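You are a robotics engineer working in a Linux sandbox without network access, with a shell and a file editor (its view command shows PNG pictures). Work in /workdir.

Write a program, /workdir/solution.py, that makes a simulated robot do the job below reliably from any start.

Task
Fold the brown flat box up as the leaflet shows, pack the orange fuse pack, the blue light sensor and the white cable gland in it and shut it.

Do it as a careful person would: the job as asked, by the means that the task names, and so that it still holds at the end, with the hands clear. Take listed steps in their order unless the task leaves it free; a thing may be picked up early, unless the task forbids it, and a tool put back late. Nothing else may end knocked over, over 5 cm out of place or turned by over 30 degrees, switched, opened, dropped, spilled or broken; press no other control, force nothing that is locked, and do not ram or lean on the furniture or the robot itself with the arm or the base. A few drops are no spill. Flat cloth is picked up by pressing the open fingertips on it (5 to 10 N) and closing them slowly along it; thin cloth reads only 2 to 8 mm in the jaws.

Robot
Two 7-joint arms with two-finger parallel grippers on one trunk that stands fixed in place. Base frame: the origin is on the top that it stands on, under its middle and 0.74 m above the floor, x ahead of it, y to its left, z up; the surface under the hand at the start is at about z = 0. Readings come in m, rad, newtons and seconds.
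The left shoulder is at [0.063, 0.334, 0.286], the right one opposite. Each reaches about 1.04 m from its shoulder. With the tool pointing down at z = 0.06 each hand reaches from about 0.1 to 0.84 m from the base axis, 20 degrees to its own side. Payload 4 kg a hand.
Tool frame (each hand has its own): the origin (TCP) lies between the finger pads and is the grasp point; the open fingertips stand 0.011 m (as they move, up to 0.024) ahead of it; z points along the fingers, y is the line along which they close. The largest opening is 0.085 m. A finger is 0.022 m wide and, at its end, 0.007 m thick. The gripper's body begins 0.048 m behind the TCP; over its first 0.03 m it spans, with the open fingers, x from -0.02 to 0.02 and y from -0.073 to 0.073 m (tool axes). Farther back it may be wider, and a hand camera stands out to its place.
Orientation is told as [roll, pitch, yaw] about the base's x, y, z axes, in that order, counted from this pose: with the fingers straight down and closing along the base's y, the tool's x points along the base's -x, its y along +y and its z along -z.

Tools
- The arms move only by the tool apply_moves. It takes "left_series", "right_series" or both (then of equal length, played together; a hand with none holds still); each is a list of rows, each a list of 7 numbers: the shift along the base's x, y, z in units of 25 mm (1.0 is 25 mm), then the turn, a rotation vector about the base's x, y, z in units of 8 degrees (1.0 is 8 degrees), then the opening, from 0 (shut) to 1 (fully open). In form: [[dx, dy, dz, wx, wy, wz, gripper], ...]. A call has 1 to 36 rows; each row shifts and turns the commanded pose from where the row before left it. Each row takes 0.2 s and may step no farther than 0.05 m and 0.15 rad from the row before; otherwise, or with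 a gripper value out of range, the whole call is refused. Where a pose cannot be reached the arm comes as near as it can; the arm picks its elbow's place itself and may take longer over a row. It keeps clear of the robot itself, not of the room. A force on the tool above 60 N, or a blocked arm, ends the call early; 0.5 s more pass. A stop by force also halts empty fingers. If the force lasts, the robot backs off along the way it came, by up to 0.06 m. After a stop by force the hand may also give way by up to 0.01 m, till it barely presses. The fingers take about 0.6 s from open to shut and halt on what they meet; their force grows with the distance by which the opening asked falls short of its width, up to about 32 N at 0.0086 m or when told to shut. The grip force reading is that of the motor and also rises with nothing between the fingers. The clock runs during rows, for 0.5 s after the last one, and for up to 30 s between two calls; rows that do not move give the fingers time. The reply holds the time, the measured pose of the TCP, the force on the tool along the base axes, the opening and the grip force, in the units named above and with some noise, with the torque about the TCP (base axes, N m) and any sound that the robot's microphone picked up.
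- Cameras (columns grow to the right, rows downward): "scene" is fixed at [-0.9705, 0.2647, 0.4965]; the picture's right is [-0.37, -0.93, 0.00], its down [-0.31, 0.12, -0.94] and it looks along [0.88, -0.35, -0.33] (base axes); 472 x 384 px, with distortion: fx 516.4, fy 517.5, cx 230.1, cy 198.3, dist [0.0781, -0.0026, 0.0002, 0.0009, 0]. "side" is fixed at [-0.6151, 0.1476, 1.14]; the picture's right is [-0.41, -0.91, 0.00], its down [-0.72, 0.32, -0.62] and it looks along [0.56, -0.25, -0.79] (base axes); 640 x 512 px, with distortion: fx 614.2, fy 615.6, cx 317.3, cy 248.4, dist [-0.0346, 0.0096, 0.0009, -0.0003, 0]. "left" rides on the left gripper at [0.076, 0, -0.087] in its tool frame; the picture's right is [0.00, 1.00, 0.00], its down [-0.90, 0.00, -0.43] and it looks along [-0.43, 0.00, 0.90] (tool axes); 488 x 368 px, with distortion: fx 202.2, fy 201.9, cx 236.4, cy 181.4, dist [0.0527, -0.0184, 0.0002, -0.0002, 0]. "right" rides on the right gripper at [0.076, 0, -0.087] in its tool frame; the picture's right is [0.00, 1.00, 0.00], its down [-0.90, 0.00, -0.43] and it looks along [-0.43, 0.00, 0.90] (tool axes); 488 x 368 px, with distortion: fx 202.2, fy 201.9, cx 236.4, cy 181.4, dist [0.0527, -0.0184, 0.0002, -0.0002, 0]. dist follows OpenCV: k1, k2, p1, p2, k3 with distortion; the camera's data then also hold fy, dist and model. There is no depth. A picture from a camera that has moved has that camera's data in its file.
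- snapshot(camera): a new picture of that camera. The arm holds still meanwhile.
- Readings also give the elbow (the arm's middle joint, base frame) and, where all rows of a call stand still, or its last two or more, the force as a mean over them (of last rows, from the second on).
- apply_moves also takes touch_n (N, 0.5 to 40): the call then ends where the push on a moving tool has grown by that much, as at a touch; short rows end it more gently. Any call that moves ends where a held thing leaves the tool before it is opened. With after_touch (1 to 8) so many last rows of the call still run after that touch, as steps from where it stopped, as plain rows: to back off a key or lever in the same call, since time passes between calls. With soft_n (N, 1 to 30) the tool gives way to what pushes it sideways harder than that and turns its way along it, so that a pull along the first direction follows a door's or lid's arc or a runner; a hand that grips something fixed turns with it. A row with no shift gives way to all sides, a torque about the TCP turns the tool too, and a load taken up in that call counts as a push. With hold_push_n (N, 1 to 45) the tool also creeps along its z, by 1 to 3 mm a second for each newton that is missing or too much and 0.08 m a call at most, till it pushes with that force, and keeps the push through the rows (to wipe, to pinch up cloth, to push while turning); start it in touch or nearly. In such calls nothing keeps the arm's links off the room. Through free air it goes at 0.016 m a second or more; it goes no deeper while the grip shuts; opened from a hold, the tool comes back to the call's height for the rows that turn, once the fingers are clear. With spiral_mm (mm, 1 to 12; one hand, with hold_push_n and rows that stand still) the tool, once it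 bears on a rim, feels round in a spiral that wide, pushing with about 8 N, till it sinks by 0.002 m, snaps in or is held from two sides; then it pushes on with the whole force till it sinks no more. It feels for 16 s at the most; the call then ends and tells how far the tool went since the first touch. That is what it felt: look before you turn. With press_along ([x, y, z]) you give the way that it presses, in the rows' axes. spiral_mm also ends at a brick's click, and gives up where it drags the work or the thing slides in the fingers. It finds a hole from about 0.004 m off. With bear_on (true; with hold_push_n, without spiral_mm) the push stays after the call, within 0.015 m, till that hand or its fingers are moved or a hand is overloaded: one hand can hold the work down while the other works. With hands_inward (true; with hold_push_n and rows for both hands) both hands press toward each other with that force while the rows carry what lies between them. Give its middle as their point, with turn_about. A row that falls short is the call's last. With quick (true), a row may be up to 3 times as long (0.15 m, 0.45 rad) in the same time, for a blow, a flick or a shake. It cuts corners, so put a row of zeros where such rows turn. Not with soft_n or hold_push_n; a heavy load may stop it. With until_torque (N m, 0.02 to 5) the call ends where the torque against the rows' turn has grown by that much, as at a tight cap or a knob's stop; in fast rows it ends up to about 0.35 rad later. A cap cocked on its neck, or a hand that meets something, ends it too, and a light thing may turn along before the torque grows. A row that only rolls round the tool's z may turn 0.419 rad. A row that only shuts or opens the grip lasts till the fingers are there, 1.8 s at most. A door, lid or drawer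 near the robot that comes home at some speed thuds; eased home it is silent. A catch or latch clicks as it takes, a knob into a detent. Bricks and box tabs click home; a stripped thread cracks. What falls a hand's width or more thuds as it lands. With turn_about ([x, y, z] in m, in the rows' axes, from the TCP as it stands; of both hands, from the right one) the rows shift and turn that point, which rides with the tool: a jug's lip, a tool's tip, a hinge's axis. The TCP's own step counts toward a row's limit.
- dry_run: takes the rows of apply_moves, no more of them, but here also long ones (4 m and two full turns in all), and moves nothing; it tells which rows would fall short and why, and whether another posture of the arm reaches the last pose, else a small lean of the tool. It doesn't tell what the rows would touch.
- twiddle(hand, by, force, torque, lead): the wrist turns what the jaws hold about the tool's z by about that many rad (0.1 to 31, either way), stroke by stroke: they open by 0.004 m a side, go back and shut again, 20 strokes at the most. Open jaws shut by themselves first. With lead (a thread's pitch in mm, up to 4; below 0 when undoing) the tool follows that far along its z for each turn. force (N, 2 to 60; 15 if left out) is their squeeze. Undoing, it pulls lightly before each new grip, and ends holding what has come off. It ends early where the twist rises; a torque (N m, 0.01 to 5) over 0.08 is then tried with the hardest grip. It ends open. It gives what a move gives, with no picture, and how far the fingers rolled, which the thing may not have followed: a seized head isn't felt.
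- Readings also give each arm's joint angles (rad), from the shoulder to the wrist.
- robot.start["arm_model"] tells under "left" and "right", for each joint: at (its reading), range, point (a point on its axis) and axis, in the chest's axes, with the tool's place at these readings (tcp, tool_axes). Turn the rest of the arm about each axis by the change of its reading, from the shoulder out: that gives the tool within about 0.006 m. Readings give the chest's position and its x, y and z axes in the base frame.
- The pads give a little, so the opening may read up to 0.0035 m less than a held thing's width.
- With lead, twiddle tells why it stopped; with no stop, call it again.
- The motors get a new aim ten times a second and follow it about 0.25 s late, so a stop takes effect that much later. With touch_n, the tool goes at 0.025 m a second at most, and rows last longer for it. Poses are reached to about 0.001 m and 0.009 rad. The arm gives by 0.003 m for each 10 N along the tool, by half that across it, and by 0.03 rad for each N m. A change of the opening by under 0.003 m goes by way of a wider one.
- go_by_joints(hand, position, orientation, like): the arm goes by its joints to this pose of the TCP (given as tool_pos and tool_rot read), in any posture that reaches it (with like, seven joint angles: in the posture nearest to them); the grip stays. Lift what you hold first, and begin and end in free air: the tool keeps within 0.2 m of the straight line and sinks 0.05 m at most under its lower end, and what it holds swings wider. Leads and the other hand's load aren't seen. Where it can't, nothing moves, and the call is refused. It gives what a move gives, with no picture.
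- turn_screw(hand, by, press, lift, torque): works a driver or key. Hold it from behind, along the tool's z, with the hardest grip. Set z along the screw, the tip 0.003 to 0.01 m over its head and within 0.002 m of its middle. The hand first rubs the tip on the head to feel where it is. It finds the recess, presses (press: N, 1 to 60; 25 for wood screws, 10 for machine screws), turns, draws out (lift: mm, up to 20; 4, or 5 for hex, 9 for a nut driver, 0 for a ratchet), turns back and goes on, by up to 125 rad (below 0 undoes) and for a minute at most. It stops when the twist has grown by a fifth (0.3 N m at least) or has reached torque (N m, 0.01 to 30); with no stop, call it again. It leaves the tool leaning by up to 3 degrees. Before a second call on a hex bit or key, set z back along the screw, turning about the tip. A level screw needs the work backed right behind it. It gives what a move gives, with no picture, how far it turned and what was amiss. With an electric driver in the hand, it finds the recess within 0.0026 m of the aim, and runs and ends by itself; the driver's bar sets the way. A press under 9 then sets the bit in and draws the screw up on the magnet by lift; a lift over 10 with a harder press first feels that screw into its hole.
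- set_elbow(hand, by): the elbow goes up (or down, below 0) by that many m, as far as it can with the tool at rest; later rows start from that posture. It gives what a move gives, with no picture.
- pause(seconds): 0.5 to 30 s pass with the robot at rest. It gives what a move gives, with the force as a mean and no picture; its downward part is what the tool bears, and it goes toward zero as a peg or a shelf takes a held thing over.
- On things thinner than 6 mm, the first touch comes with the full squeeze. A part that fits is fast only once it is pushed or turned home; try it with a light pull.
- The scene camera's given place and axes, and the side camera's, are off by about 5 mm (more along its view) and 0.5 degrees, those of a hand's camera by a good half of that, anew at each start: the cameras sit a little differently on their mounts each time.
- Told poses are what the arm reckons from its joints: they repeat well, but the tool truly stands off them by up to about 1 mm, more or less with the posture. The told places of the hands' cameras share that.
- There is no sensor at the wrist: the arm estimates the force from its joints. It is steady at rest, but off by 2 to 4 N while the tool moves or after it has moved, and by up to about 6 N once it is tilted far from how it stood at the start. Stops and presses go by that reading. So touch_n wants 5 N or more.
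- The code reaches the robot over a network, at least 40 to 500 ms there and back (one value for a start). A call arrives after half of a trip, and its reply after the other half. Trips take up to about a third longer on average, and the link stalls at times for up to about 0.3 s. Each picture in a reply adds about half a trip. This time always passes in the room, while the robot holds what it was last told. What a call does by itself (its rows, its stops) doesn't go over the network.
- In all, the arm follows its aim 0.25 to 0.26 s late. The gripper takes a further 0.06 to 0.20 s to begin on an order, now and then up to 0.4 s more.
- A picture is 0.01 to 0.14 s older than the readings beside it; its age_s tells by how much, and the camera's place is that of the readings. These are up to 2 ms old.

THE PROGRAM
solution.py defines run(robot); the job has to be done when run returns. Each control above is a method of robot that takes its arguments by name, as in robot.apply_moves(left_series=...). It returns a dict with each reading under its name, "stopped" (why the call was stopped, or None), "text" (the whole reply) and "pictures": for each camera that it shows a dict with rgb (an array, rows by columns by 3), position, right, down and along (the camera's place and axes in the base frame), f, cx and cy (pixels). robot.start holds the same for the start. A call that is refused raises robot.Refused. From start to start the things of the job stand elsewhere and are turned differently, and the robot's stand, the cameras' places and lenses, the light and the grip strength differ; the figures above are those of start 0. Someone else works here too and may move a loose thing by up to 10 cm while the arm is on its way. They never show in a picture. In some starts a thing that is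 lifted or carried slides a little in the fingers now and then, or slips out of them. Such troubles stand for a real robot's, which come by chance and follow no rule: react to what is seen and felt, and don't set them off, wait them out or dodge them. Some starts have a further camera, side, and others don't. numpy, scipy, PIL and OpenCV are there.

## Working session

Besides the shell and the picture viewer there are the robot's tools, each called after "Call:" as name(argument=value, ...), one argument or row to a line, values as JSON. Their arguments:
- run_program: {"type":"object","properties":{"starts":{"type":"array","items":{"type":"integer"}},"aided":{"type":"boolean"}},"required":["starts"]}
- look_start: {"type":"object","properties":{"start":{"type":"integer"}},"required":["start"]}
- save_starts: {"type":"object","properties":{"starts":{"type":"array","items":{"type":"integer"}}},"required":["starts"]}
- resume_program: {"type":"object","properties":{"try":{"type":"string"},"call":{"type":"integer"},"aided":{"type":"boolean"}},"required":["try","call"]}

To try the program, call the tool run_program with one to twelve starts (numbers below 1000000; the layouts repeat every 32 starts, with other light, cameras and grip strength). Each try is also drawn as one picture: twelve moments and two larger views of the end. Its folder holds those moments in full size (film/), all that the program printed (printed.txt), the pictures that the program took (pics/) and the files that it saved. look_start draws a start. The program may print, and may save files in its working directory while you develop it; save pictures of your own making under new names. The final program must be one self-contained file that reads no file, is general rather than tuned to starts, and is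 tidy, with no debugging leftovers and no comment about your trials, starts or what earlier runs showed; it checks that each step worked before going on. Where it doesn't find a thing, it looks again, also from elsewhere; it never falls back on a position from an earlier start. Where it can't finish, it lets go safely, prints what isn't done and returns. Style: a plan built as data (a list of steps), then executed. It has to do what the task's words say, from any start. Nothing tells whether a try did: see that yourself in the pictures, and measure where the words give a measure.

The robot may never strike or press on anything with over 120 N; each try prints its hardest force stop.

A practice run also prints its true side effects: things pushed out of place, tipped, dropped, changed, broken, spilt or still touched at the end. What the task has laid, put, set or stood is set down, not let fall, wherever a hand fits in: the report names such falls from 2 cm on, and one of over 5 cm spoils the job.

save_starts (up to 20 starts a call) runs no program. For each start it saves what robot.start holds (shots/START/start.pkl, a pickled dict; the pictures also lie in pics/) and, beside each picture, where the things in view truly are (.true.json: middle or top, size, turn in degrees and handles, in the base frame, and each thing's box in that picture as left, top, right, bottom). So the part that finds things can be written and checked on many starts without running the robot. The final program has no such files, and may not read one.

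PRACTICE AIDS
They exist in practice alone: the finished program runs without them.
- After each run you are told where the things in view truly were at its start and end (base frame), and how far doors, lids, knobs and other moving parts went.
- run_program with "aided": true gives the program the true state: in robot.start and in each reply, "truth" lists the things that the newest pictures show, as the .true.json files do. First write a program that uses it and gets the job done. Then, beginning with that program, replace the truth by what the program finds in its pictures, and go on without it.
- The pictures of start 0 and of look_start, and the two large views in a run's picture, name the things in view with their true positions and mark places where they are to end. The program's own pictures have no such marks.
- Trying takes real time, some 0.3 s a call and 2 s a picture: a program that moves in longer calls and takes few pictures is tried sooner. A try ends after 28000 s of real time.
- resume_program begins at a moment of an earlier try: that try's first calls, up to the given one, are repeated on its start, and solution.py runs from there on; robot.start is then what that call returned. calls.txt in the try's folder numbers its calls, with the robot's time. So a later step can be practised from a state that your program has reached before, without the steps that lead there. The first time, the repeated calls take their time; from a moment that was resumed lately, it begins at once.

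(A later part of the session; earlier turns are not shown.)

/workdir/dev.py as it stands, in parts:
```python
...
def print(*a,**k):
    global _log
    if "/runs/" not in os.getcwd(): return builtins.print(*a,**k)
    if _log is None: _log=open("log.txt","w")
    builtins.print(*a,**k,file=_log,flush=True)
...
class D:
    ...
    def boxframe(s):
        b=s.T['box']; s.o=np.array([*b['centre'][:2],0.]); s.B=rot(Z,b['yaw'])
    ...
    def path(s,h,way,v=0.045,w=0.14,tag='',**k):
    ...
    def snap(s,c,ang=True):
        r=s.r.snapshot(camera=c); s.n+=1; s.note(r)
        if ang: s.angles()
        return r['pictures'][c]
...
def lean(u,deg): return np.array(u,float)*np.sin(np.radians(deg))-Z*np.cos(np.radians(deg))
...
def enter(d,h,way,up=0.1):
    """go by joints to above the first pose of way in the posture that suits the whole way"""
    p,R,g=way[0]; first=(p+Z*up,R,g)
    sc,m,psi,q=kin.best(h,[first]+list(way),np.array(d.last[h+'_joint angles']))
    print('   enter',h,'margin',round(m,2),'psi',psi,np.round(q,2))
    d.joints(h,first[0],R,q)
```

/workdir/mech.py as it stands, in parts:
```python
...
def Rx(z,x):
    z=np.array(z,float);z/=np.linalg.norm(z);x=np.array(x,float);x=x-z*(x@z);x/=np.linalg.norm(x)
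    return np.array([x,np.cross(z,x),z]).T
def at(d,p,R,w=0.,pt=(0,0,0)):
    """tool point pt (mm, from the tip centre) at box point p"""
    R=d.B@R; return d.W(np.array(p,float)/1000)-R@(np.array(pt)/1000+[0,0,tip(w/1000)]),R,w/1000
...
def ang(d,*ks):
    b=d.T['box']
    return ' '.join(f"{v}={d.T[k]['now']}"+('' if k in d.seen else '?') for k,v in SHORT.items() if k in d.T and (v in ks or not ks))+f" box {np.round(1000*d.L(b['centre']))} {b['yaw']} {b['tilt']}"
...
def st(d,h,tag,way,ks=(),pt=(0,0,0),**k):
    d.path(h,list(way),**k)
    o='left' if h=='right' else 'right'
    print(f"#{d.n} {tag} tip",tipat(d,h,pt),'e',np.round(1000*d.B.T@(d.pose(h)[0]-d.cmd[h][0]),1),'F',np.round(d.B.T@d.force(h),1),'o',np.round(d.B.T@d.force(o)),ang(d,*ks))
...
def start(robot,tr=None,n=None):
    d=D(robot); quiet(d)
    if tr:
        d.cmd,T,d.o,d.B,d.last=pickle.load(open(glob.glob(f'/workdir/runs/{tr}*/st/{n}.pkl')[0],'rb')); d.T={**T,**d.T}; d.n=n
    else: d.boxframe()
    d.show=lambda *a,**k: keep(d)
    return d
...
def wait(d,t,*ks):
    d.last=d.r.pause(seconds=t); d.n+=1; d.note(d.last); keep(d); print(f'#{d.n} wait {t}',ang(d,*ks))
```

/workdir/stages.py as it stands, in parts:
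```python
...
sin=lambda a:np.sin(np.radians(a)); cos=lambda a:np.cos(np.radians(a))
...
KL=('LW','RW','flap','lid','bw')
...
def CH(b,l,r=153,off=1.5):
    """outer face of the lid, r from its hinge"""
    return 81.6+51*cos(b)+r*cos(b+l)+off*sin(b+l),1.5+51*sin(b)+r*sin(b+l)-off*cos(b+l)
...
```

```bash
cd /workdir; ./lastlog | grep -v '^    q'; ./sheet 3 1.0
```

```text
runs/037_start14
#193 low tip [ -1.8 281.4  -0.4] e [-1.8  5.1  1.7] F [ 1.3 13.6  9.3] o [-1. -6.  5.] LB=81.7 RB=83.8 bw=0.0 lid=-0.0 flap=101.2 LW=82.0 RW=82.4 box [ 1. -4.  2.] 47.0 0
#194 5 tip [ -1.4 278.   22.1] e [-1.5  5.3 -3.8] F [ 0.7 11.3  1.2] o [ 0. -9.  3.] LB=81.7 RB=83.8 bw=2.5 lid=5.2 flap=101.2 LW=82.0 RW=82.4 box [ 0. -6.  2.] 47.0 0
#195 10 tip [ -0.8 268.1  60.3] e [-0.8  4.6 -1.7] F [-0.5 11.   3. ] o [ -0. -11.   8.] LB=81.7 RB=83.8 bw=7.0 lid=13.8 flap=101.2 LW=82.0 RW=82.4 box [ 0. -6.  2.] 47.0 0
#196 18 tip [ -0.2 242.1 105.3] e [-0.2  1.7 -0.8] F [-0.1  4.8  2.6] o [-0. -9.  5.] LB=81.7 RB=83.8 bw=4.5 lid=37.0 flap=101.2 LW=82.0 RW=82.4 box [ 1. -4.  2.] 47.0 0
#198 under tip [  0.4 177.9  98.8] e [ 0.4 -0.7 -1.1] F [ 1.7  1.3 -1.2] o [-2. -5.  8.] LB=81.7 RB=83.8 bw=10.8 lid=50.6 flap=101.2 LW=82.0 RW=82.4 box [-0. -1.  2.] 47.0 0
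#199 50 tip [  0.9 136.   84.9] e [ 0.9 -0.9 -0.3] F [0.8 2.2 0.2] o [-2. -3.  7.] LB=81.7 RB=83.8 bw=11.3 lid=74.1 flap=101.2 LW=82.0 RW=82.4 box [ 1. -2.  2.] 47.0 0
#200 70 tip [ -2.4 108.7  74.4] e [-2.3  4.1  5.6] F [ 3.1 14.6 10.6] o [ -2. -14.   4.] LB=81.7 RB=83.8 bw=6.9 lid=96.4 flap=101.2 LW=81.1 RW=81.1 box [-1. -8.  2.] 48.0 0
#201 90 tip [-0.9 81.6 52.6] e [-0.9  3.3  5.2] F [ 3.7 13.2 11.2] o [ -2. -11.   4.] LB=81.7 RB=83.8 bw=1.5 lid=130.3 flap=101.1 LW=41.7 RW=41.7 box [-1. -6.  2.] 47.0 0
#202 wait 5 LB=81.7 RB=83.8 bw=2.0 lid=131.0 flap=101.1 LW=36.3 RW=36.4 box [-1. -6.  2.] 47.0 0
#204 rel tip [  0.8 129.   39.1] e [ 0.8 -0.3 -0.5] F [1.2 0.2 0.8] o [-1. -3.  9.] LB=81.7 RB=83.8 bw=0.3 lid=94.0 flap=101.1 LW=59.1 RW=59.2 box [ 1. -1.  2.] 47.0 0
LS=89.7 RS=89.7 LF=89.6? RF=89.6? LB=81.7 RB=83.8 fw=89.9 wt=92.0 iw=88.6? bw=0.5 lid=94.0 flap=101.1 LW=59.1 RW=59.2 box [ 1. -1.  2.] 47.0 0
/workdir/runs/037_start14 3
```

View /workdir/pics/s.png

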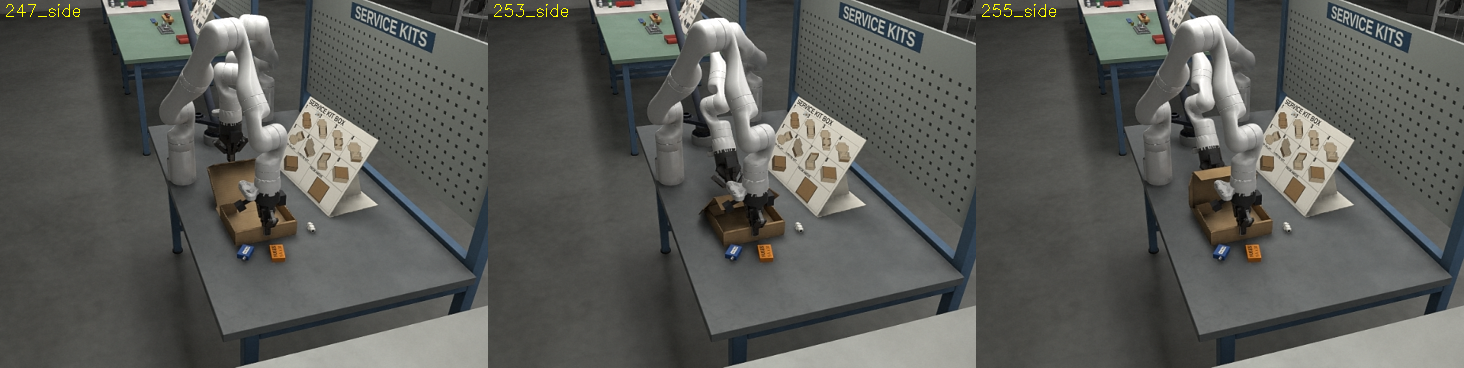

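```bash
cd /workdir; cat >> stages.py <<'E'
def trayroll(d,h='right',top=92,shift=60):
    ks=KL+('LB','RB')
    d.go('left',d.cmd['left'][0]+[0,0,0.05]); d.path('left',[at(d,(250,500,330),Rx(-Z,Y))])
    G=lambda z,w: at(d,(0,-78,z),Rx(-Z,-X),w)
    d.path(h,[G(22,25)]); d.snap('side',0); d.boxframe(); d.path(h,[G(22,25),G(14,25)]); d.path(h,[G(14,0)])
    p0,R0_,_=d.cmd[h]; c=d.W([0,0.0816,0.0015]); ax=d.B@X
    def P(th,dz=0):
        Q=rot(ax,-th); return c+Q@(p0-c)+d.B@np.array([shift*th/90,0,dz])/1000,Q@R0_,0.
    for a in ((5,10,15),(20,30),(40,50),(60,70),(80,top)):
        st(d,h,f'roll{a[-1]}',[P(t,-2) for t in a],ks,v=0.02); print('    ',d.last[h+'_gripper_width'],d.last[h+'_torque'],d.last[h+'_joint angles'])
    wait(d,5,*ks); d.snap('side',0)
    st(d,h,'back',[P(t,1) for t in (80,60,40,20,0)],ks,v=0.03); d.snap('side',0); print(ang(d))
E
cat > solution.py <<'E'
import sys; sys.path.insert(0,'/workdir')
from stages import *
def run(robot):
    d=start(robot,'036',192); trayroll(d)
E
```

```text
(no output)
```

Call:
resume_program(
  try="036_start14",
  call=192,
  aided=true,
)

```text
start 14: the program ran to its end; ended at 384 s after 15 calls; force stops 0; side effects: kit box front is still touched; kit box inner is still touched; picture: runs/038_start14/film.png
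truly, at the start (base frame, m): brown flat box middle [0.325, -0.393, 0.002], turned 43.0 degrees; orange fuse pack middle [0.55, -0.58, 0.009], turned 122.0 degrees; brown flat box inside top [0.323, -0.392, 0.003], turned 43.0 degrees; blue light sensor middle [0.468, -0.624, 0.009], turned -83.0 degrees; white cable gland middle [0.588, -0.413, 0.01], turned -51.0 degrees; leaflet middle [0.51, -0.116, 0.133], turned -39.0 degrees; brown flat box front wall middle [0.397, -0.472, 0.002], turned to -0.0 degrees (shut 90.0, open 0.0); brown flat box wall top middle [0.417, -0.493, 0.002], turned to -0.0 degrees (shut 90.0, open 0.0); brown flat box inner wall middle [0.436, -0.514, 0.002], turned to -0.0 degrees (shut 90.0, open 0.0); brown flat box right front ear middle [0.487, -0.39, 0.002], turned to -0.0 degrees (shut 90.0, open 0.0); brown flat box right side middle [0.414, -0.31, 0.002], turned to 0.0 degrees (shut 90.0, open 0.0); brown flat box left front ear middle [0.308, -0.555, 0.002], turned to -0.0 degrees (shut 90.0, open 0.0); brown flat box right back ear middle [0.342, -0.232, 0.002], turned to 0.0 degrees (shut 90.0, open 0.0); brown flat box right lid wing middle [0.262, -0.161, 0.002], turned to 0.0 degrees (shut 90.0, open 0.0); brown flat box left side middle [0.235, -0.476, 0.002], turned to 0.0 degrees (shut 90.0, open 0.0); brown flat box back wall middle [0.252, -0.315, 0.002], turned to -0.0 degrees (shut 90.0, open 0.0)
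truly, at the end (base frame, m): brown flat box middle [0.429, -0.429, 0.058], turned 47.0 degrees; orange fuse pack middle [0.55, -0.58, 0.009], turned 122.0 degrees; brown flat box inside top [0.427, -0.427, 0.058], turned 47.0 degrees; blue light sensor middle [0.469, -0.625, 0.009], turned -83.0 degrees; white cable gland middle [0.588, -0.413, 0.01], turned -51.0 degrees; brown flat box front wall middle [0.46, -0.457, 0.132], turned to 90.4 degrees (shut 90.0, open 0.0); brown flat box wall top middle [0.445, -0.444, 0.148], turned to 91.9 degrees (shut 90.0, open 0.0); brown flat box left front ear middle [0.412, -0.505, 0.13], turned to 89.9 degrees (shut 90.0, open 0.0); brown flat box right side middle [0.482, -0.346, 0.077], turned to 89.5 degrees (shut 90.0, open 0.0); brown flat box left side middle [0.35, -0.487, 0.077], turned to 89.4 degrees (shut 90.0, open 0.0); brown flat box right back ear middle [0.42, -0.327, 0.022], turned to 85.9 degrees (shut 90.0, open 0.0); brown flat box back wall middle [0.366, -0.37, 0.002], turned to 42.0 degrees (shut 90.0, open 0.0); brown flat box lid middle [0.292, -0.301, 0.002], turned to 0.9 degrees (shut 90.0, open 0.0); brown flat box right lid wing middle [0.354, -0.229, 0.021], turned to 82.4 degrees (shut 90.0, open 0.0); brown flat box left lid wing middle [0.225, -0.368, 0.021], turned to 82.0 degrees (shut 90.0, open 0.0); brown flat box lid flap middle [0.239, -0.251, 0.022], turned to 101.0 degrees (shut 90.0, open 0.0)
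truly, parts that move: brown flat box front wall turns from 90 (shut) to 0 (open) degrees: -0 at the start, -0 to 90.5 on the way, 90.4 at the end; brown flat box wall top turns from 90 (shut) to 0 (open) degrees: -0 at the start, -0 to 92.4 on the way, 91.9 at the end; brown flat box inner wall turns from 90 (shut) to 0 (open) degrees: -0 at the start, -0 to -0 on the way, -0 at the end; brown flat box right front ear turns from 90 (shut) to 0 (open) degrees: -0 at the start, -0 to -0 on the way, -0 at the end; brown flat box right side turns from 90 (shut) to 0 (open) degrees: 0 at the start, 0 to 89.5 on the way, 89.5 at the end; brown flat box left front ear turns from 90 (shut) to 0 (open) degrees: -0 at the start, -0 to 90 on the way, 89.9 at the end; brown flat box right back ear turns from 90 (shut) to 0 (open) degrees: 0 at the start, 0 to 85.9 on the way, 85.9 at the end; brown flat box right lid wing turns from 90 (shut) to 0 (open) degrees: 0 at the start, 0 to 82.4 on the way, 82.4 at the end
```

```bash
cd /workdir; ./lastlog | grep -v '^    q'; ./sheet 3 1.0
```

```text
runs/038_start14
#199 roll15 tip [  9.7 -69.3  53.4] e [-0.2 -0.   0.8] F [-1.2 -1.4  3. ] o [1. 0. 1.] LB=81.7 RB=83.7 bw=10.4 lid=3.1 flap=101.2? LW=82.0 RW=82.4 box [ 9.  5. 23.] 47.0 13
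     0.0093 [0.59, 0.44, 0.22] [-0.202, 0.548, 0.166, 2.049, 0.052, 0.318, -2.035]
#200 roll30 tip [ 19.4 -49.8  91.2] e [-0.7  0.4  1.5] F [-2.7 -2.8  3.5] o [0. 0. 0.] LB=81.9 RB=83.7 bw=22.4 lid=5.2 flap=101.2? LW=82.0 RW=82.4 box [18. 14. 44.] 47.0 28
     0.0096 [1.01, 0.78, 0.36] [0.293, 0.466, 0.599, 2.309, 0.094, -0.003, -2.215]
   !! None [right hand out of reach, approached as far as the arm can: row 3 (row 3: joint 4 at its end (1 is at the shoulder); short by 0.005 m and 0.035 rad)]
#201 roll50 tip [ 29.  -24.7 118.5] e [0. 0. 0.] F [-1.8 -1.4  4.5] o [0. 0. 0.] LB=85.2 RB=85.5 bw=38.4 lid=2.8 flap=101.2? LW=82.0 RW=82.4 box [29. 27. 58.] 47.0 41
     0.0096 [0.97, 0.42, 0.23] [0.794, 0.571, 0.991, 2.52, -0.08, -0.295, -2.264]
   !! None [right hand out of reach, approached as far as the arm can: row 1 (row 1: joint 4 at its end (1 is at the shoulder); short by 0.015 m and 0.105 rad)]
#202 roll70 tip [ 28.9 -24.8 119.1] e [0. 0. 0.] F [-1.7 -4.   4.5] o [1. 0. 1.] LB=85.4 RB=85.6 bw=39.5 lid=2.2 flap=101.2? LW=82.0 RW=82.4 box [29. 26. 58.] 47.0 42
     0.0096 [1.11, 0.56, 0.21] [0.737, 0.534, 0.887, 2.524, -0.328, -0.321, -2.023]
   !! None [right hand out of reach, approached as far as the arm can: row 1 (row 1: joint 4 at its end (1 is at the shoulder); short by 0.016 m and 0.105 rad)]
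#203 roll92 tip [ 29.7 -23.8 119.6] e [0. 0. 0.] F [-2.1 -2.5  4.5] o [ 1.  0. -0.] LB=85.6 RB=85.8 bw=40.9 lid=1.4 flap=101.2? LW=82.0 RW=82.4 box [29. 26. 58.] 47.0 42
     0.0096 [1.0, 0.37, 0.23] [0.649, 0.496, 0.737, 2.525, -0.579, -0.375, -1.784]
#204 wait 5 LB=85.7 RB=85.8 bw=41.0 lid=1.3 flap=101.2? LW=82.0 RW=82.4 box [29. 26. 58.] 47.0 42
   !! None [right hand out of reach, approached as far as the arm can: row 1 (row 1: joint 4 at its end (1 is at the shoulder); short by 0.02 m and 0.122 rad)]
#206 back tip [ 29.3 -22.7 120.5] e [0. 0. 0.] F [-1.4 -0.6  4.4] o [-0.  1.  0.] LB=85.8 RB=85.9 bw=42.0 lid=0.9 flap=101.2? LW=82.0 RW=82.4 box [29. 26. 58.] 47.0 43
LS=89.4 RS=89.5 LF=89.9 RF=89.6? LB=85.8 RB=85.9 fw=90.4 wt=91.9 iw=88.6? bw=42.0 lid=0.9 flap=101.2? LW=82.0 RW=82.4 box [29. 26. 58.] 47.0 43
/workdir/runs/038_start14 3
```

View /workdir/pics/s.png

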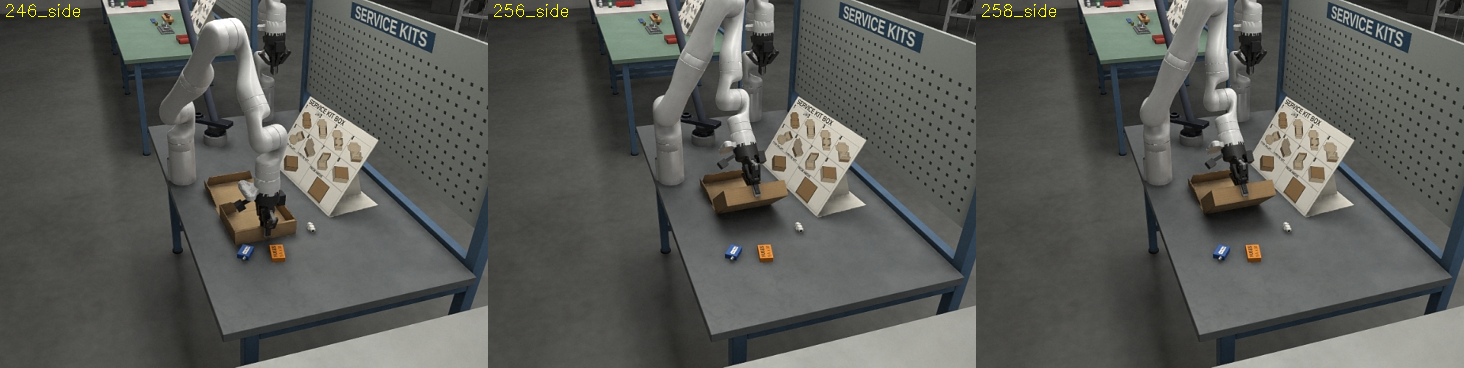

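```bash
cd /workdir; python3 - <<'E'
s=open('stages.py').read()
s=s.replace("np.array([shift*th/90,0,dz])","np.array([shift*min(1,th/40),-140*min(1,th/40),dz])")
s=s.replace("for t in (80,60,40,20,0)]","for t in (80,60,40,30,20,10,0)]")
s+='''
def close1(d,h='left'):
    ks=KL+('LB','RB'); pt=(-11,0,0)
    P=lambda y,z,t=0: at(d,(0,y,z),Rx(lean(-Y,t),Y),0,pt)
    S=lambda tag,*yz,v=0.008: st(d,h,tag,[P(*a) for a in yz],ks,pt,v=v)
    enter(d,h,[P(330,110,35),P(200,110,35),P(20,120,20)],0.1)
    S('down',(330,110,35),(230,100,35),v=0.04)
    S('70',(*CH(60,0,60),35),(*CH(70,0,60),35)); S('85',(*CH(80,5,60),35)); S('95',(*CH(90,10,60),35)); S('110',(*CH(90,22,60),35))
    d.snap('side',0)
'''
open('stages.py','w').write(s)
E
cat > solution.py <<'E'
import sys; sys.path.insert(0,'/workdir')
from stages import *
def run(robot):
    d=start(robot,'036',192); trayroll(d); close1(d)
E
```

```text
(no output)
```

Call:
resume_program(
  try="036_start14",
  call=192,
  aided=true,
)

```text
start 14: the program ran to its end; ended at 405 s after 22 calls; force stops 1, the hardest at 68 N; side effects: kit box front is still touched; kit box inner is still touched; kit box lid is still touched; picture: runs/039_start14/film.png
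truly, at the start (base frame, m): brown flat box middle [0.325, -0.393, 0.002], turned 43.0 degrees; orange fuse pack middle [0.55, -0.58, 0.009], turned 122.0 degrees; brown flat box inside top [0.323, -0.392, 0.003], turned 43.0 degrees; blue light sensor middle [0.468, -0.624, 0.009], turned -83.0 degrees; white cable gland middle [0.588, -0.413, 0.01], turned -51.0 degrees; leaflet middle [0.51, -0.116, 0.133], turned -39.0 degrees; brown flat box front wall middle [0.397, -0.472, 0.002], turned to -0.0 degrees (shut 90.0, open 0.0); brown flat box wall top middle [0.417, -0.493, 0.002], turned to -0.0 degrees (shut 90.0, open 0.0); brown flat box inner wall middle [0.436, -0.514, 0.002], turned to -0.0 degrees (shut 90.0, open 0.0); brown flat box right front ear middle [0.487, -0.39, 0.002], turned to -0.0 degrees (shut 90.0, open 0.0); brown flat box right side middle [0.414, -0.31, 0.002], turned to 0.0 degrees (shut 90.0, open 0.0); brown flat box left front ear middle [0.308, -0.555, 0.002], turned to -0.0 degrees (shut 90.0, open 0.0); brown flat box right back ear middle [0.342, -0.232, 0.002], turned to 0.0 degrees (shut 90.0, open 0.0); brown flat box right lid wing middle [0.262, -0.161, 0.002], turned to 0.0 degrees (shut 90.0, open 0.0); brown flat box left side middle [0.235, -0.476, 0.002], turned to 0.0 degrees (shut 90.0, open 0.0); brown flat box back wall middle [0.252, -0.315, 0.002], turned to -0.0 degrees (shut 90.0, open 0.0)
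truly, at the end (base frame, m): brown flat box middle [0.439, -0.485, 0.003], turned 48.0 degrees; orange fuse pack middle [0.55, -0.58, 0.009], turned 122.0 degrees; brown flat box inside top [0.438, -0.484, 0.005], turned 48.0 degrees; blue light sensor middle [0.471, -0.627, 0.009], turned -84.0 degrees; white cable gland middle [0.599, -0.426, 0.01], turned -58.0 degrees; brown flat box front wall middle [0.499, -0.54, 0.03], turned to 90.4 degrees (shut 90.0, open 0.0); brown flat box wall top middle [0.496, -0.537, 0.056], turned to 91.5 degrees (shut 90.0, open 0.0); brown flat box lid middle [0.345, -0.399, 0.12], turned to -11.3 degrees (shut 90.0, open 0.0); brown flat box lid flap middle [0.335, -0.39, 0.194], turned to 101.4 degrees (shut 90.0, open 0.0); brown flat box left front ear middle [0.451, -0.587, 0.031], turned to 89.9 degrees (shut 90.0, open 0.0); brown flat box left lid wing middle [0.293, -0.48, 0.131], turned to 82.0 degrees (shut 90.0, open 0.0); brown flat box right lid wing middle [0.42, -0.34, 0.131], turned to 82.3 degrees (shut 90.0, open 0.0); brown flat box right side middle [0.504, -0.413, 0.029], turned to 89.4 degrees (shut 90.0, open 0.0); brown flat box left side middle [0.374, -0.556, 0.029], turned to 89.4 degrees (shut 90.0, open 0.0); brown flat box back wall middle [0.374, -0.426, 0.026], turned to 76.6 degrees (shut 90.0, open 0.0); brown flat box left back ear middle [0.335, -0.482, 0.027], turned to 88.7 degrees (shut 90.0, open 0.0)
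truly, parts that move: brown flat box front wall turns from 90 (shut) to 0 (open) degrees: -0 at the start, -0 to 90.5 on the way, 90.4 at the end; brown flat box wall top turns from 90 (shut) to 0 (open) degrees: -0 at the start, -0 to 92.6 on the way, 91.5 at the end; brown flat box inner wall turns from 90 (shut) to 0 (open) degrees: -0 at the start, -0 to 88.9 on the way, 88.9 at the end; brown flat box right front ear turns from 90 (shut) to 0 (open) degrees: -0 at the start, -0 to -0 on the way, -0 at the end; brown flat box right side turns from 90 (shut) to 0 (open) degrees: 0 at the start, 0 to 89.5 on the way, 89.4 at the end; brown flat box left front ear turns from 90 (shut) to 0 (open) degrees: -0 at the start, -0 to 90 on the way, 89.9 at the end; brown flat box right back ear turns from 90 (shut) to 0 (open) degrees: 0 at the start, 0 to 123.9 on the way, 123.9 at the end; brown flat box right lid wing turns from 90 (shut) to 0 (open) degrees: 0 at the start, 0 to 82.4 on the way, 82.3 at the end
```

```bash
cd /workdir; ./lastlog | grep -v '^    '; ./sheet 3 1.0
```

```text
runs/039_start14
#199 roll15 tip [  22.1 -121.9   52.6] e [-0.4 -0.3  0. ] F [ 0.7 -2.4  2.4] o [0. 0. 1.] LB=81.7 RB=83.8 bw=10.5 lid=2.9 flap=101.2? LW=82.0 RW=82.4 box [ 22. -48.  23.] 47.0 13
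#200 roll30 tip [  44.5 -154.8   91.4] e [-0.5  0.3  1.7] F [-1.7 -1.9  5.3] o [0. 0. 1.] LB=82.0 RB=83.7 bw=22.4 lid=5.3 flap=101.2? LW=82.0 RW=82.4 box [ 44. -91.  44.] 47.0 28
#201 roll50 tip [  59.5 -151.8  130.5] e [-0.5 -0.3  1. ] F [-3.  -2.9  6.7] o [1. 1. 0.] LB=86.2 RB=86.4 bw=46.6 lid=1.7 flap=101.2? LW=82.0 RW=82.4 box [  58. -108.   64.] 47.0 48
#202 roll70 tip [  59.7 -101.5  155.1] e [-0.4 -0.1  1.6] F [-0.4 -2.2  6. ] o [1. 1. 0.] LB=88.1 RB=88.2 bw=68.5 lid=0.0 flap=101.2? LW=82.0 RW=82.4 box [ 59. -84.  77.] 47.0 69
#203 roll92 tip [ 59.2 -41.3 161.7] e [-0.8 -0.7  3.1] F [-2.  -1.8  9.7] o [1. 0. 0.] LB=90.1 RB=90.1 bw=90.5 lid=0.6 flap=101.2? LW=82.0 RW=82.4 box [ 58. -55.  84.] 47.0 91
#204 wait 5 LB=90.1 RB=90.1 bw=90.5 lid=0.4 flap=101.2? LW=82.0 RW=82.4 box [ 59. -54.  83.] 47.0 91
#206 back tip [  0.2 -78.1  14.9] e [ 0.2 -0.   0.2] F [-1.2 -2.6  4.8] o [0. 1. 1.] LB=85.3 RB=85.4 bw=37.8 lid=-0.4 flap=101.2? LW=82.0? RW=82.4 box [-1.  1.  2.] 47.0 0
LS=89.4 RS=89.5 LF=89.6 RF=89.6? LB=85.3 RB=85.4 fw=89.7 wt=91.7 iw=88.9? bw=37.8 lid=-0.4 flap=101.2? LW=82.0 RW=82.4 box [-1.  1.  2.] 47.0 0
   enter left margin -0.03 psi 0.0 [1.62 0.45 0.   1.76 0.79 0.67 1.71]
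#209 down tip [  1.1 230.   99.6] e [ 1.1 -0.  -0.4] F [ 1.4 -0.6  0.6] o [-2. -3.  4.] LB=85.3 RB=85.4 bw=37.8? lid=-0.4 flap=100.9 LW=82.0 RW=82.3 box [-1.  1.  2.] 47.0 0
#210 70 tip [ -8.4 130.1 142.9] e [-8.2  9.6 36.9] F [ 8.9 37.3 44.6] o [ -0. -33.  -2.] LB=85.3? RB=122.5 bw=91.7 lid=-37.1 flap=101.5 LW=82.0 RW=82.3 box [ -5. -20.   3.] 48.0 1
   !! None [left hand out of reach, approached as far as the arm can: row 1 (row 1: the arm would meet the other arm; short by 0.006 m and 0.0 rad)]
#211 85 tip [ -8.8 129.8 142.9] e [0. 0. 0.] F [ 7.8 35.9 43.7] o [  0. -34.  -2.] LB=85.3? RB=123.9 bw=91.7 lid=-37.0 flap=101.5 LW=82.0 RW=82.3 box [ -5. -20.   3.] 48.0 1
   !! stopped in row 2 (left hand): the force on the tool passed its limit at 68 N (the readings are from after the stop); the commanded pose is now the measured one [stops so far: 1, the hardest at 68 N, stopped in row 2 (left hand): the force on the tool passed its limit at 68 N (the readings are from after the stop); the commanded pose is now the measured one]
#212 95 tip [ -9.1 129.1 141.5] e [0. 0. 0.] F [ 1.   0.8 -0.4] o [-1. -3.  2.] LB=88.6 RB=123.9? bw=75.8 lid=-15.2 flap=101.4 LW=82.0 RW=82.3 box [ -5. -20.   3.] 48.0 1
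   !! None [left hand out of reach, approached as far as the arm can: row 3 (row 3: the arm would meet the other arm; short by 0.008 m and 0.0 rad), stops so far: 1, the hardest at 68 N]
#213 110 tip [ -8.  116.4 136.4] e [0. 0. 0.] F [ 0.2  0.1 -0.1] o [-1. -3.  1.] LB=88.7 RB=123.9? bw=76.7 lid=-11.4 flap=101.4 LW=82.0 RW=82.3 box [ -5. -20.   3.] 48.0 1
/workdir/runs/039_start14 4
```

View /workdir/pics/s.png

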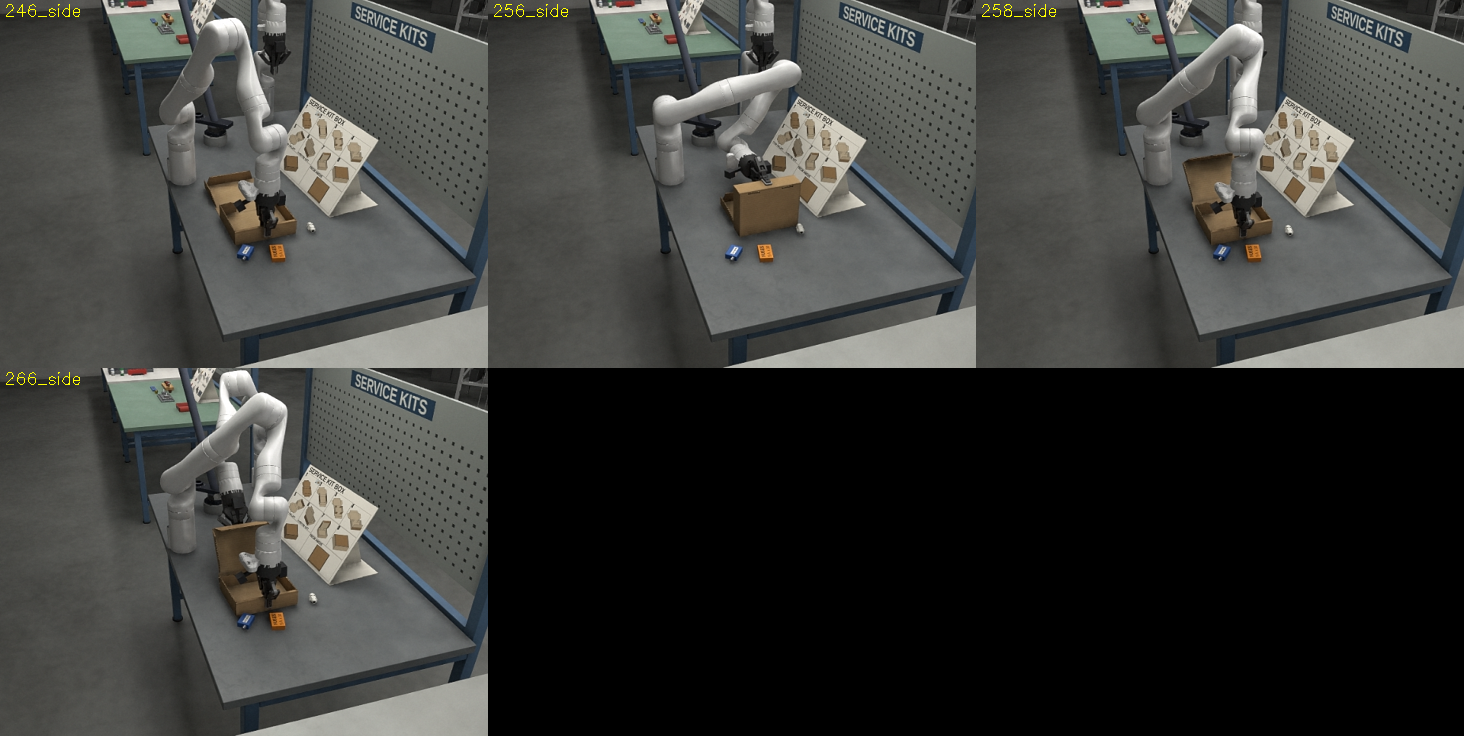

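```bash
cd /workdir; cat >> stages.py <<'E'
def close2(d,h='left'):
    ks=KL+('LB','RB')
    P=lambda y,z,t=0,x=30: at(d,(x,y,z),rot(Y,28)@Rx(lean(-Y,t),X),0)
    S=lambda tag,*yz,v=0.012: st(d,h,tag,[P(*a) for a in yz],ks,v=v)
    C=lambda a,r: (81.6+r*cos(a),r*sin(a))
    enter(d,h,[P(300,100,35),P(200,110,35),P(20,120,0)],0.1)
    S('down',(300,100,35),(255,105,35),v=0.04)
    S('45',(*C(40,192),35),(*C(48,190),35)); S('60',(*C(60,185),30)); S('75',(*C(75,175),25)); S('90',(*C(90,165),15)); S('100',(*C(100,160),5)); 
    d.snap('side',0)
    S('108',(*C(108,155),0))
    G=lambda z,w: at(d,(0,-78,z),Rx(-Z,-X),w)
    d.path('right',[G(15,25)]); st(d,'right','away',[G(60,25),at(d,(-30,-160,90),Rx(-Z,-X),25)],ks)
    for a,r in ((116,150),(124,146),(132,142),(140,138),(146,136),(152,134),(157,132)): S(str(a),(*C(a,r),0))
    d.snap('side',0); d.snap('right',0)
    S('up',(*C(157,132),0),(*C(140,140),0),(*C(120,180),0)); wait(d,3,*ks); d.snap('side',0); print(ang(d))
E
cat > solution.py <<'E'
import sys; sys.path.insert(0,'/workdir')
from stages import *
def run(robot):
    d=start(robot,'039',206); close2(d)
E
```

```text
(no output)
```

Call:
resume_program(
  try="039_start14",
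  call=206,
  aided=true,
)

```text
start 14: the program ran to its end; ended at 427 s after 23 calls; force stops 0; side effects: kit box lid is still touched; picture: runs/040_start14/film.png
truly, at the start (base frame, m): brown flat box middle [0.325, -0.393, 0.002], turned 43.0 degrees; orange fuse pack middle [0.55, -0.58, 0.009], turned 122.0 degrees; brown flat box inside top [0.323, -0.392, 0.003], turned 43.0 degrees; blue light sensor middle [0.468, -0.624, 0.009], turned -83.0 degrees; white cable gland middle [0.588, -0.413, 0.01], turned -51.0 degrees; leaflet middle [0.51, -0.116, 0.133], turned -39.0 degrees; brown flat box front wall middle [0.397, -0.472, 0.002], turned to -0.0 degrees (shut 90.0, open 0.0); brown flat box wall top middle [0.417, -0.493, 0.002], turned to -0.0 degrees (shut 90.0, open 0.0); brown flat box inner wall middle [0.436, -0.514, 0.002], turned to -0.0 degrees (shut 90.0, open 0.0); brown flat box right front ear middle [0.487, -0.39, 0.002], turned to -0.0 degrees (shut 90.0, open 0.0); brown flat box right side middle [0.414, -0.31, 0.002], turned to 0.0 degrees (shut 90.0, open 0.0); brown flat box left front ear middle [0.308, -0.555, 0.002], turned to -0.0 degrees (shut 90.0, open 0.0); brown flat box right back ear middle [0.342, -0.232, 0.002], turned to 0.0 degrees (shut 90.0, open 0.0); brown flat box right lid wing middle [0.262, -0.161, 0.002], turned to 0.0 degrees (shut 90.0, open 0.0); brown flat box left side middle [0.235, -0.476, 0.002], turned to 0.0 degrees (shut 90.0, open 0.0); brown flat box back wall middle [0.252, -0.315, 0.002], turned to -0.0 degrees (shut 90.0, open 0.0)
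truly, at the end (base frame, m): brown flat box middle [0.454, -0.515, 0.002], turned 31.0 degrees; orange fuse pack middle [0.554, -0.588, 0.009], turned 121.0 degrees; brown flat box inside top [0.453, -0.513, 0.003], turned 31.0 degrees; blue light sensor middle [0.475, -0.638, 0.009], turned -70.0 degrees; white cable gland middle [0.599, -0.426, 0.01], turned -58.0 degrees; brown flat box lid middle [0.407, -0.436, 0.129], turned to 6.8 degrees (shut 90.0, open 0.0); brown flat box lid flap middle [0.417, -0.452, 0.202], turned to 100.9 degrees (shut 90.0, open 0.0); brown flat box wall top middle [0.494, -0.582, 0.052], turned to 91.3 degrees (shut 90.0, open 0.0); brown flat box front wall middle [0.496, -0.585, 0.027], turned to 89.4 degrees (shut 90.0, open 0.0); brown flat box right lid wing middle [0.499, -0.404, 0.132], turned to 82.3 degrees (shut 90.0, open 0.0); brown flat box inner wall middle [0.492, -0.579, 0.027], turned to 87.9 degrees (shut 90.0, open 0.0); brown flat box left front ear middle [0.436, -0.616, 0.027], turned to 89.6 degrees (shut 90.0, open 0.0); brown flat box left lid wing middle [0.336, -0.501, 0.132], turned to 82.0 degrees (shut 90.0, open 0.0); brown flat box back wall middle [0.41, -0.441, 0.027], turned to 81.5 degrees (shut 90.0, open 0.0); brown flat box right back ear middle [0.472, -0.412, 0.027], turned to 89.0 degrees (shut 90.0, open 0.0); brown flat box right side middle [0.537, -0.465, 0.027], turned to 89.4 degrees (shut 90.0, open 0.0)
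truly, parts that move: brown flat box front wall turns from 90 (shut) to 0 (open) degrees: -0 at the start, -0 to 90.5 on the way, 89.4 at the end; brown flat box wall top turns from 90 (shut) to 0 (open) degrees: -0 at the start, -0 to 92.6 on the way, 91.3 at the end; brown flat box inner wall turns from 90 (shut) to 0 (open) degrees: -0 at the start, -0 to 87.9 on the way, 87.9 at the end; brown flat box right front ear turns from 90 (shut) to 0 (open) degrees: -0 at the start, -0 to -0 on the way, -0 at the end; brown flat box right side turns from 90 (shut) to 0 (open) degrees: 0 at the start, 0 to 89.5 on the way, 89.4 at the end; brown flat box left front ear turns from 90 (shut) to 0 (open) degrees: -0 at the start, -0 to 90 on the way, 89.6 at the end; brown flat box right back ear turns from 90 (shut) to 0 (open) degrees: 0 at the start, 0 to 90.1 on the way, 89 at the end; brown flat box right lid wing turns from 90 (shut) to 0 (open) degrees: 0 at the start, 0 to 82.4 on the way, 82.3 at the end
```

```bash
cd /workdir; ./lastlog | grep -v '^    '; ./sheet 2 1.3
```

```text
runs/040_start14
   enter left margin -0.03 psi 0.0 [ 1.25  0.38 -0.    2.03 -2.03  0.07 -0.21]
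#208 down tip [ 29.4 255.3 104.8] e [-0.6  0.3 -0.1] F [-0.1  1.  -0.6] o [ 0. -3.  3.] LB=85.3 RB=85.4 bw=37.8? lid=-0.4 flap=100.9 LW=82.0 RW=82.3 box [-1.  1.  2.] 47.0 0
#209 45 tip [ 30.  209.1 140.7] e [-0.   0.4 -0.4] F [ 0.5  0.3 -0.6] o [-1. -3.  2.] LB=86.8 RB=86.8 bw=37.8? lid=0.8 flap=100.9 LW=82.0 RW=82.3 box [0. 0. 2.] 47.0 0
#210 60 tip [ 30.5 173.7 159.8] e [ 0.5 -0.4 -0.4] F [0.  2.6 1.6] o [-1. -3.  3.] LB=86.8? RB=87.7 bw=62.1 lid=2.5 flap=100.9 LW=82.0 RW=82.3 box [0. 0. 2.] 47.0 0
#211 75 tip [ 29.8 127.8 167.9] e [-0.1  1.  -1.2] F [1.3 1.4 0.1] o [-1. -3.  4.] LB=86.8? RB=88.6 bw=74.9 lid=4.4 flap=100.9 LW=82.0 RW=82.3 box [-1. -1.  2.] 47.0 0
#212 90 tip [ 29.9  82.3 166.2] e [-0.1  0.7  1.1] F [0.8 2.2 3.2] o [-0. -2.  3.] LB=86.8? RB=89.5 bw=88.1 lid=7.2 flap=100.9 LW=82.0 RW=82.3 box [0. 0. 2.] 47.0 0
   !! None [left hand out of reach, approached as far as the arm can: row 3 (row 3: joint 4 at its end (1 is at the shoulder); short by 0.011 m and 0.052 rad)]
#213 100 tip [ 30.1  63.1 163.1] e [0. 0. 0.] F [-0.1  0.4  6.2] o [-2. -2.  3.] LB=86.8? RB=90.0 bw=90.5 lid=14.1 flap=100.9 LW=82.0 RW=82.3 box [-1.  0.  2.] 47.0 0
   !! None [left hand out of reach, approached as far as the arm can: row 1 (row 1: joint 4 at its end (1 is at the shoulder); short by 0.009 m and 0.035 rad)]
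#215 108 tip [ 30.3  63.3 163.1] e [0. 0. 0.] F [-1.2  0.4  7.1] o [-2. -1.  2.] LB=86.8? RB=90.0 bw=90.5 lid=14.1 flap=100.9 LW=82.0 RW=82.3 box [-1.  0.  2.] 47.0 0
#217 away tip [ -30.2 -160.8   90.1] e [-0.2 -0.8  0.1] F [-0.8 -2.7  0.5] o [-1.  1.  7.] LB=90.0 RB=90.0 bw=90.5 lid=14.2 flap=100.9 LW=82.0 RW=82.3 box [-1.  0.  2.] 47.0 0
   !! None [left hand out of reach, approached as far as the arm can: row 1 (row 1: joint 4 at its end (1 is at the shoulder); short by 0.011 m and 0.035 rad)]
#218 116 tip [ 30.4  63.  163. ] e [0. 0. 0.] F [-0.6  0.7  6.5] o [-1. -2.  1.] LB=90.0 RB=90.0 bw=90.5 lid=14.2 flap=100.9 LW=82.0 RW=82.3 box [-1.  0.  2.] 47.0 0
   !! None [left hand out of reach, approached as far as the arm can: row 1 (row 1: joint 4 at its end (1 is at the shoulder); short by 0.01 m and 0.017 rad)]
#219 124 tip [ 30.5  62.2 162.9] e [0. 0. 0.] F [-0.8  0.7  7.7] o [-1. -2.  1.] LB=90.0 RB=90.0 bw=90.5 lid=14.5 flap=100.9 LW=82.0 RW=82.3 box [-1.  0.  2.] 47.0 0
   !! None [left hand out of reach, approached as far as the arm can: row 1 (row 1: joint 4 at its end (1 is at the shoulder); short by 0.009 m and 0.017 rad)]
#220 132 tip [ 30.2  60.8 162.4] e [0. 0. 0.] F [-0.5  0.4  9.2] o [-1. -2.  1.] LB=90.0 RB=90.0 bw=90.5 lid=15.1 flap=100.9 LW=82.0 RW=82.3 box [-1.  0.  2.] 47.0 0
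   !! None [left hand out of reach, approached as far as the arm can: row 1 (row 1: joint 4 at its end (1 is at the shoulder); short by 0.01 m and 0.017 rad)]
#221 140 tip [ 30.4  62.3 150.3] e [0. 0. 0.] F [0.8 2.8 5.3] o [-0. -2.  1.] LB=89.9 RB=90.0 bw=90.2 lid=16.2 flap=100.9 LW=82.0 RW=82.3 box [-2. -5.  1.] 46.0 0
   !! None [left hand out of reach, approached as far as the arm can: row 1 (row 1: joint 4 at its end (1 is at the shoulder); short by 0.009 m and 0.017 rad)]
#222 146 tip [ 31.6  60.4 151.1] e [0. 0. 0.] F [0.5 1.8 1.8] o [-0. -2.  1.] LB=89.0 RB=89.0 bw=81.3 lid=6.7 flap=100.9 LW=82.0 RW=82.3 box [-14. -48.   2.] 32.0 0
   !! None [left hand out of reach, approached as far as the arm can: row 1 (row 1: joint 4 at its end (1 is at the shoulder); short by 0.009 m and 0.017 rad)]
#223 152 tip [ 31.6  58.9 148.8] e [0. 0. 0.] F [-0.   2.7  1.9] o [-0. -1.  1.] LB=89.0 RB=89.0 bw=81.5 lid=6.9 flap=100.9 LW=82.0 RW=82.3 box [-15. -48.   2.] 32.0 0
   !! None [left hand out of reach, approached as far as the arm can: row 1 (row 1: joint 4 at its end (1 is at the shoulder); short by 0.01 m and 0.017 rad)]
#224 157 tip [ 32.   58.4 146.7] e [0. 0. 0.] F [-0.2  2.4  1.9] o [-1. -1.  1.] LB=89.0 RB=89.0 bw=81.4 lid=6.9 flap=100.9 LW=82.0 RW=82.3 box [-16. -49.   2.] 31.0 0
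   !! None [left hand out of reach, approached as far as the arm can: row 1 (row 1: joint 4 at its end (1 is at the shoulder); short by 0.009 m and 0.017 rad)]
#227 up tip [ 31.5  57.7 144.5] e [0. 0. 0.] F [-0.   3.1  1.4] o [-0. -1.  1.] LB=89.0? RB=89.0 bw=81.6 lid=6.9 flap=100.9 LW=82.0 RW=82.3 box [-16. -50.   2.] 31.0 0
#228 wait 3 LB=89.0? RB=89.0 bw=81.5 lid=6.8 flap=100.9 LW=82.0 RW=82.3 box [-17. -51.   2.] 31.0 0
LS=89.4? RS=89.4 LF=89.6 RF=89.6? LB=89.0? RB=89.0 fw=89.4 wt=91.3 iw=87.9 bw=81.5 lid=6.8 flap=100.9 LW=82.0 RW=82.3 box [-17. -51.   2.] 31.0 0
/workdir/runs/040_start14 4
```

View /workdir/pics/s.png

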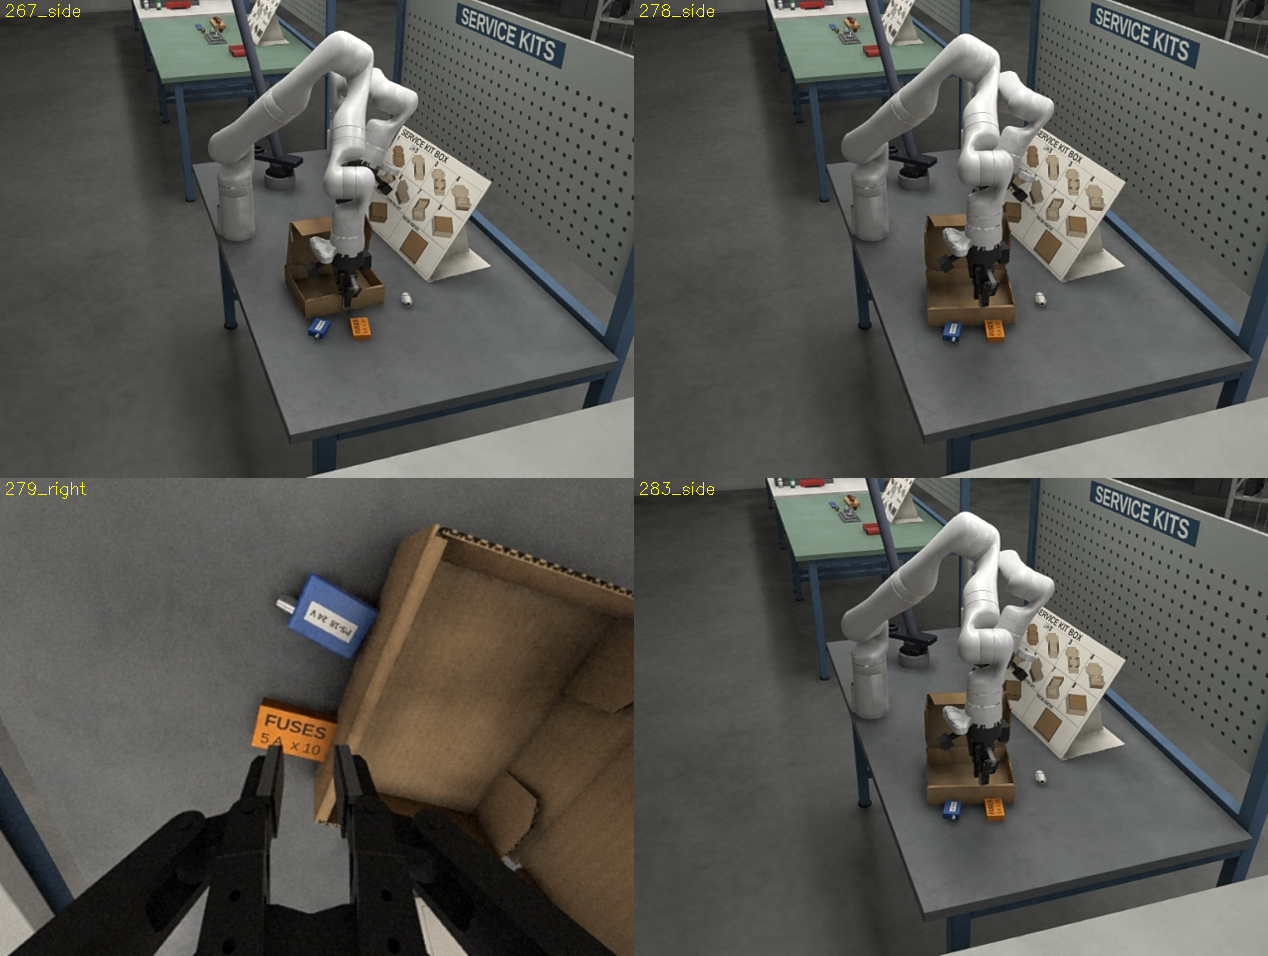

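```bash
cd /workdir; cat >> stages.py <<'E'
def close3(d,h='left'):
    ks=KL+('LB','RB')
    G=lambda z,w: at(d,(0,-78,z),Rx(-Z,-X),w)
    d.go('right',d.cmd['right'][0]+d.B@[0,0.09,0]); d.snap('side',0); d.boxframe()
    P=lambda y,z,t=0,x=0: at(d,(x,y,z),rot(Y,28)@Rx(lean(-Y,t),X),0)
    S=lambda tag,*yz,v=0.012: st(d,h,tag,[P(*a) for a in yz],ks,v=v)
    C=lambda a,r: (81.6+r*cos(a),r*sin(a))
    enter(d,h,[P(290,100,25),P(200,110,25),P(20,120,25)],0.1)
    S('down',(290,100,25),(255,105,25),v=0.04)
    S('90',(*C(40,192),25),(*C(48,190),25),(*C(60,185),25),(*C(75,180),25),(*C(90,175),25)); S('100',(*C(100,172),25)); 
    S('108',(*C(108,168),25)); d.snap('side',0)
    d.path('right',[G(15,25)]); st(d,'right','away',[G(60,25),at(d,(-30,-200,90),Rx(-Z,-X),25)],ks)
    for a,r in ((116,163),(124,157),(132,151),(140,144),(146,139),(152,134),(157,130)): S(str(a),(*C(a,r),25))
    d.snap('side',0); d.snap('right',0)
    S('up',(*C(157,132),25),(*C(140,140),25),(*C(120,180),25)); wait(d,3,*ks); d.snap('side',0); print(ang(d))
E
cat > solution.py <<'E'
import sys; sys.path.insert(0,'/workdir')
from stages import *
def run(robot):
    d=start(robot,'039',206); close3(d)
E
```

```text
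(no output)
```

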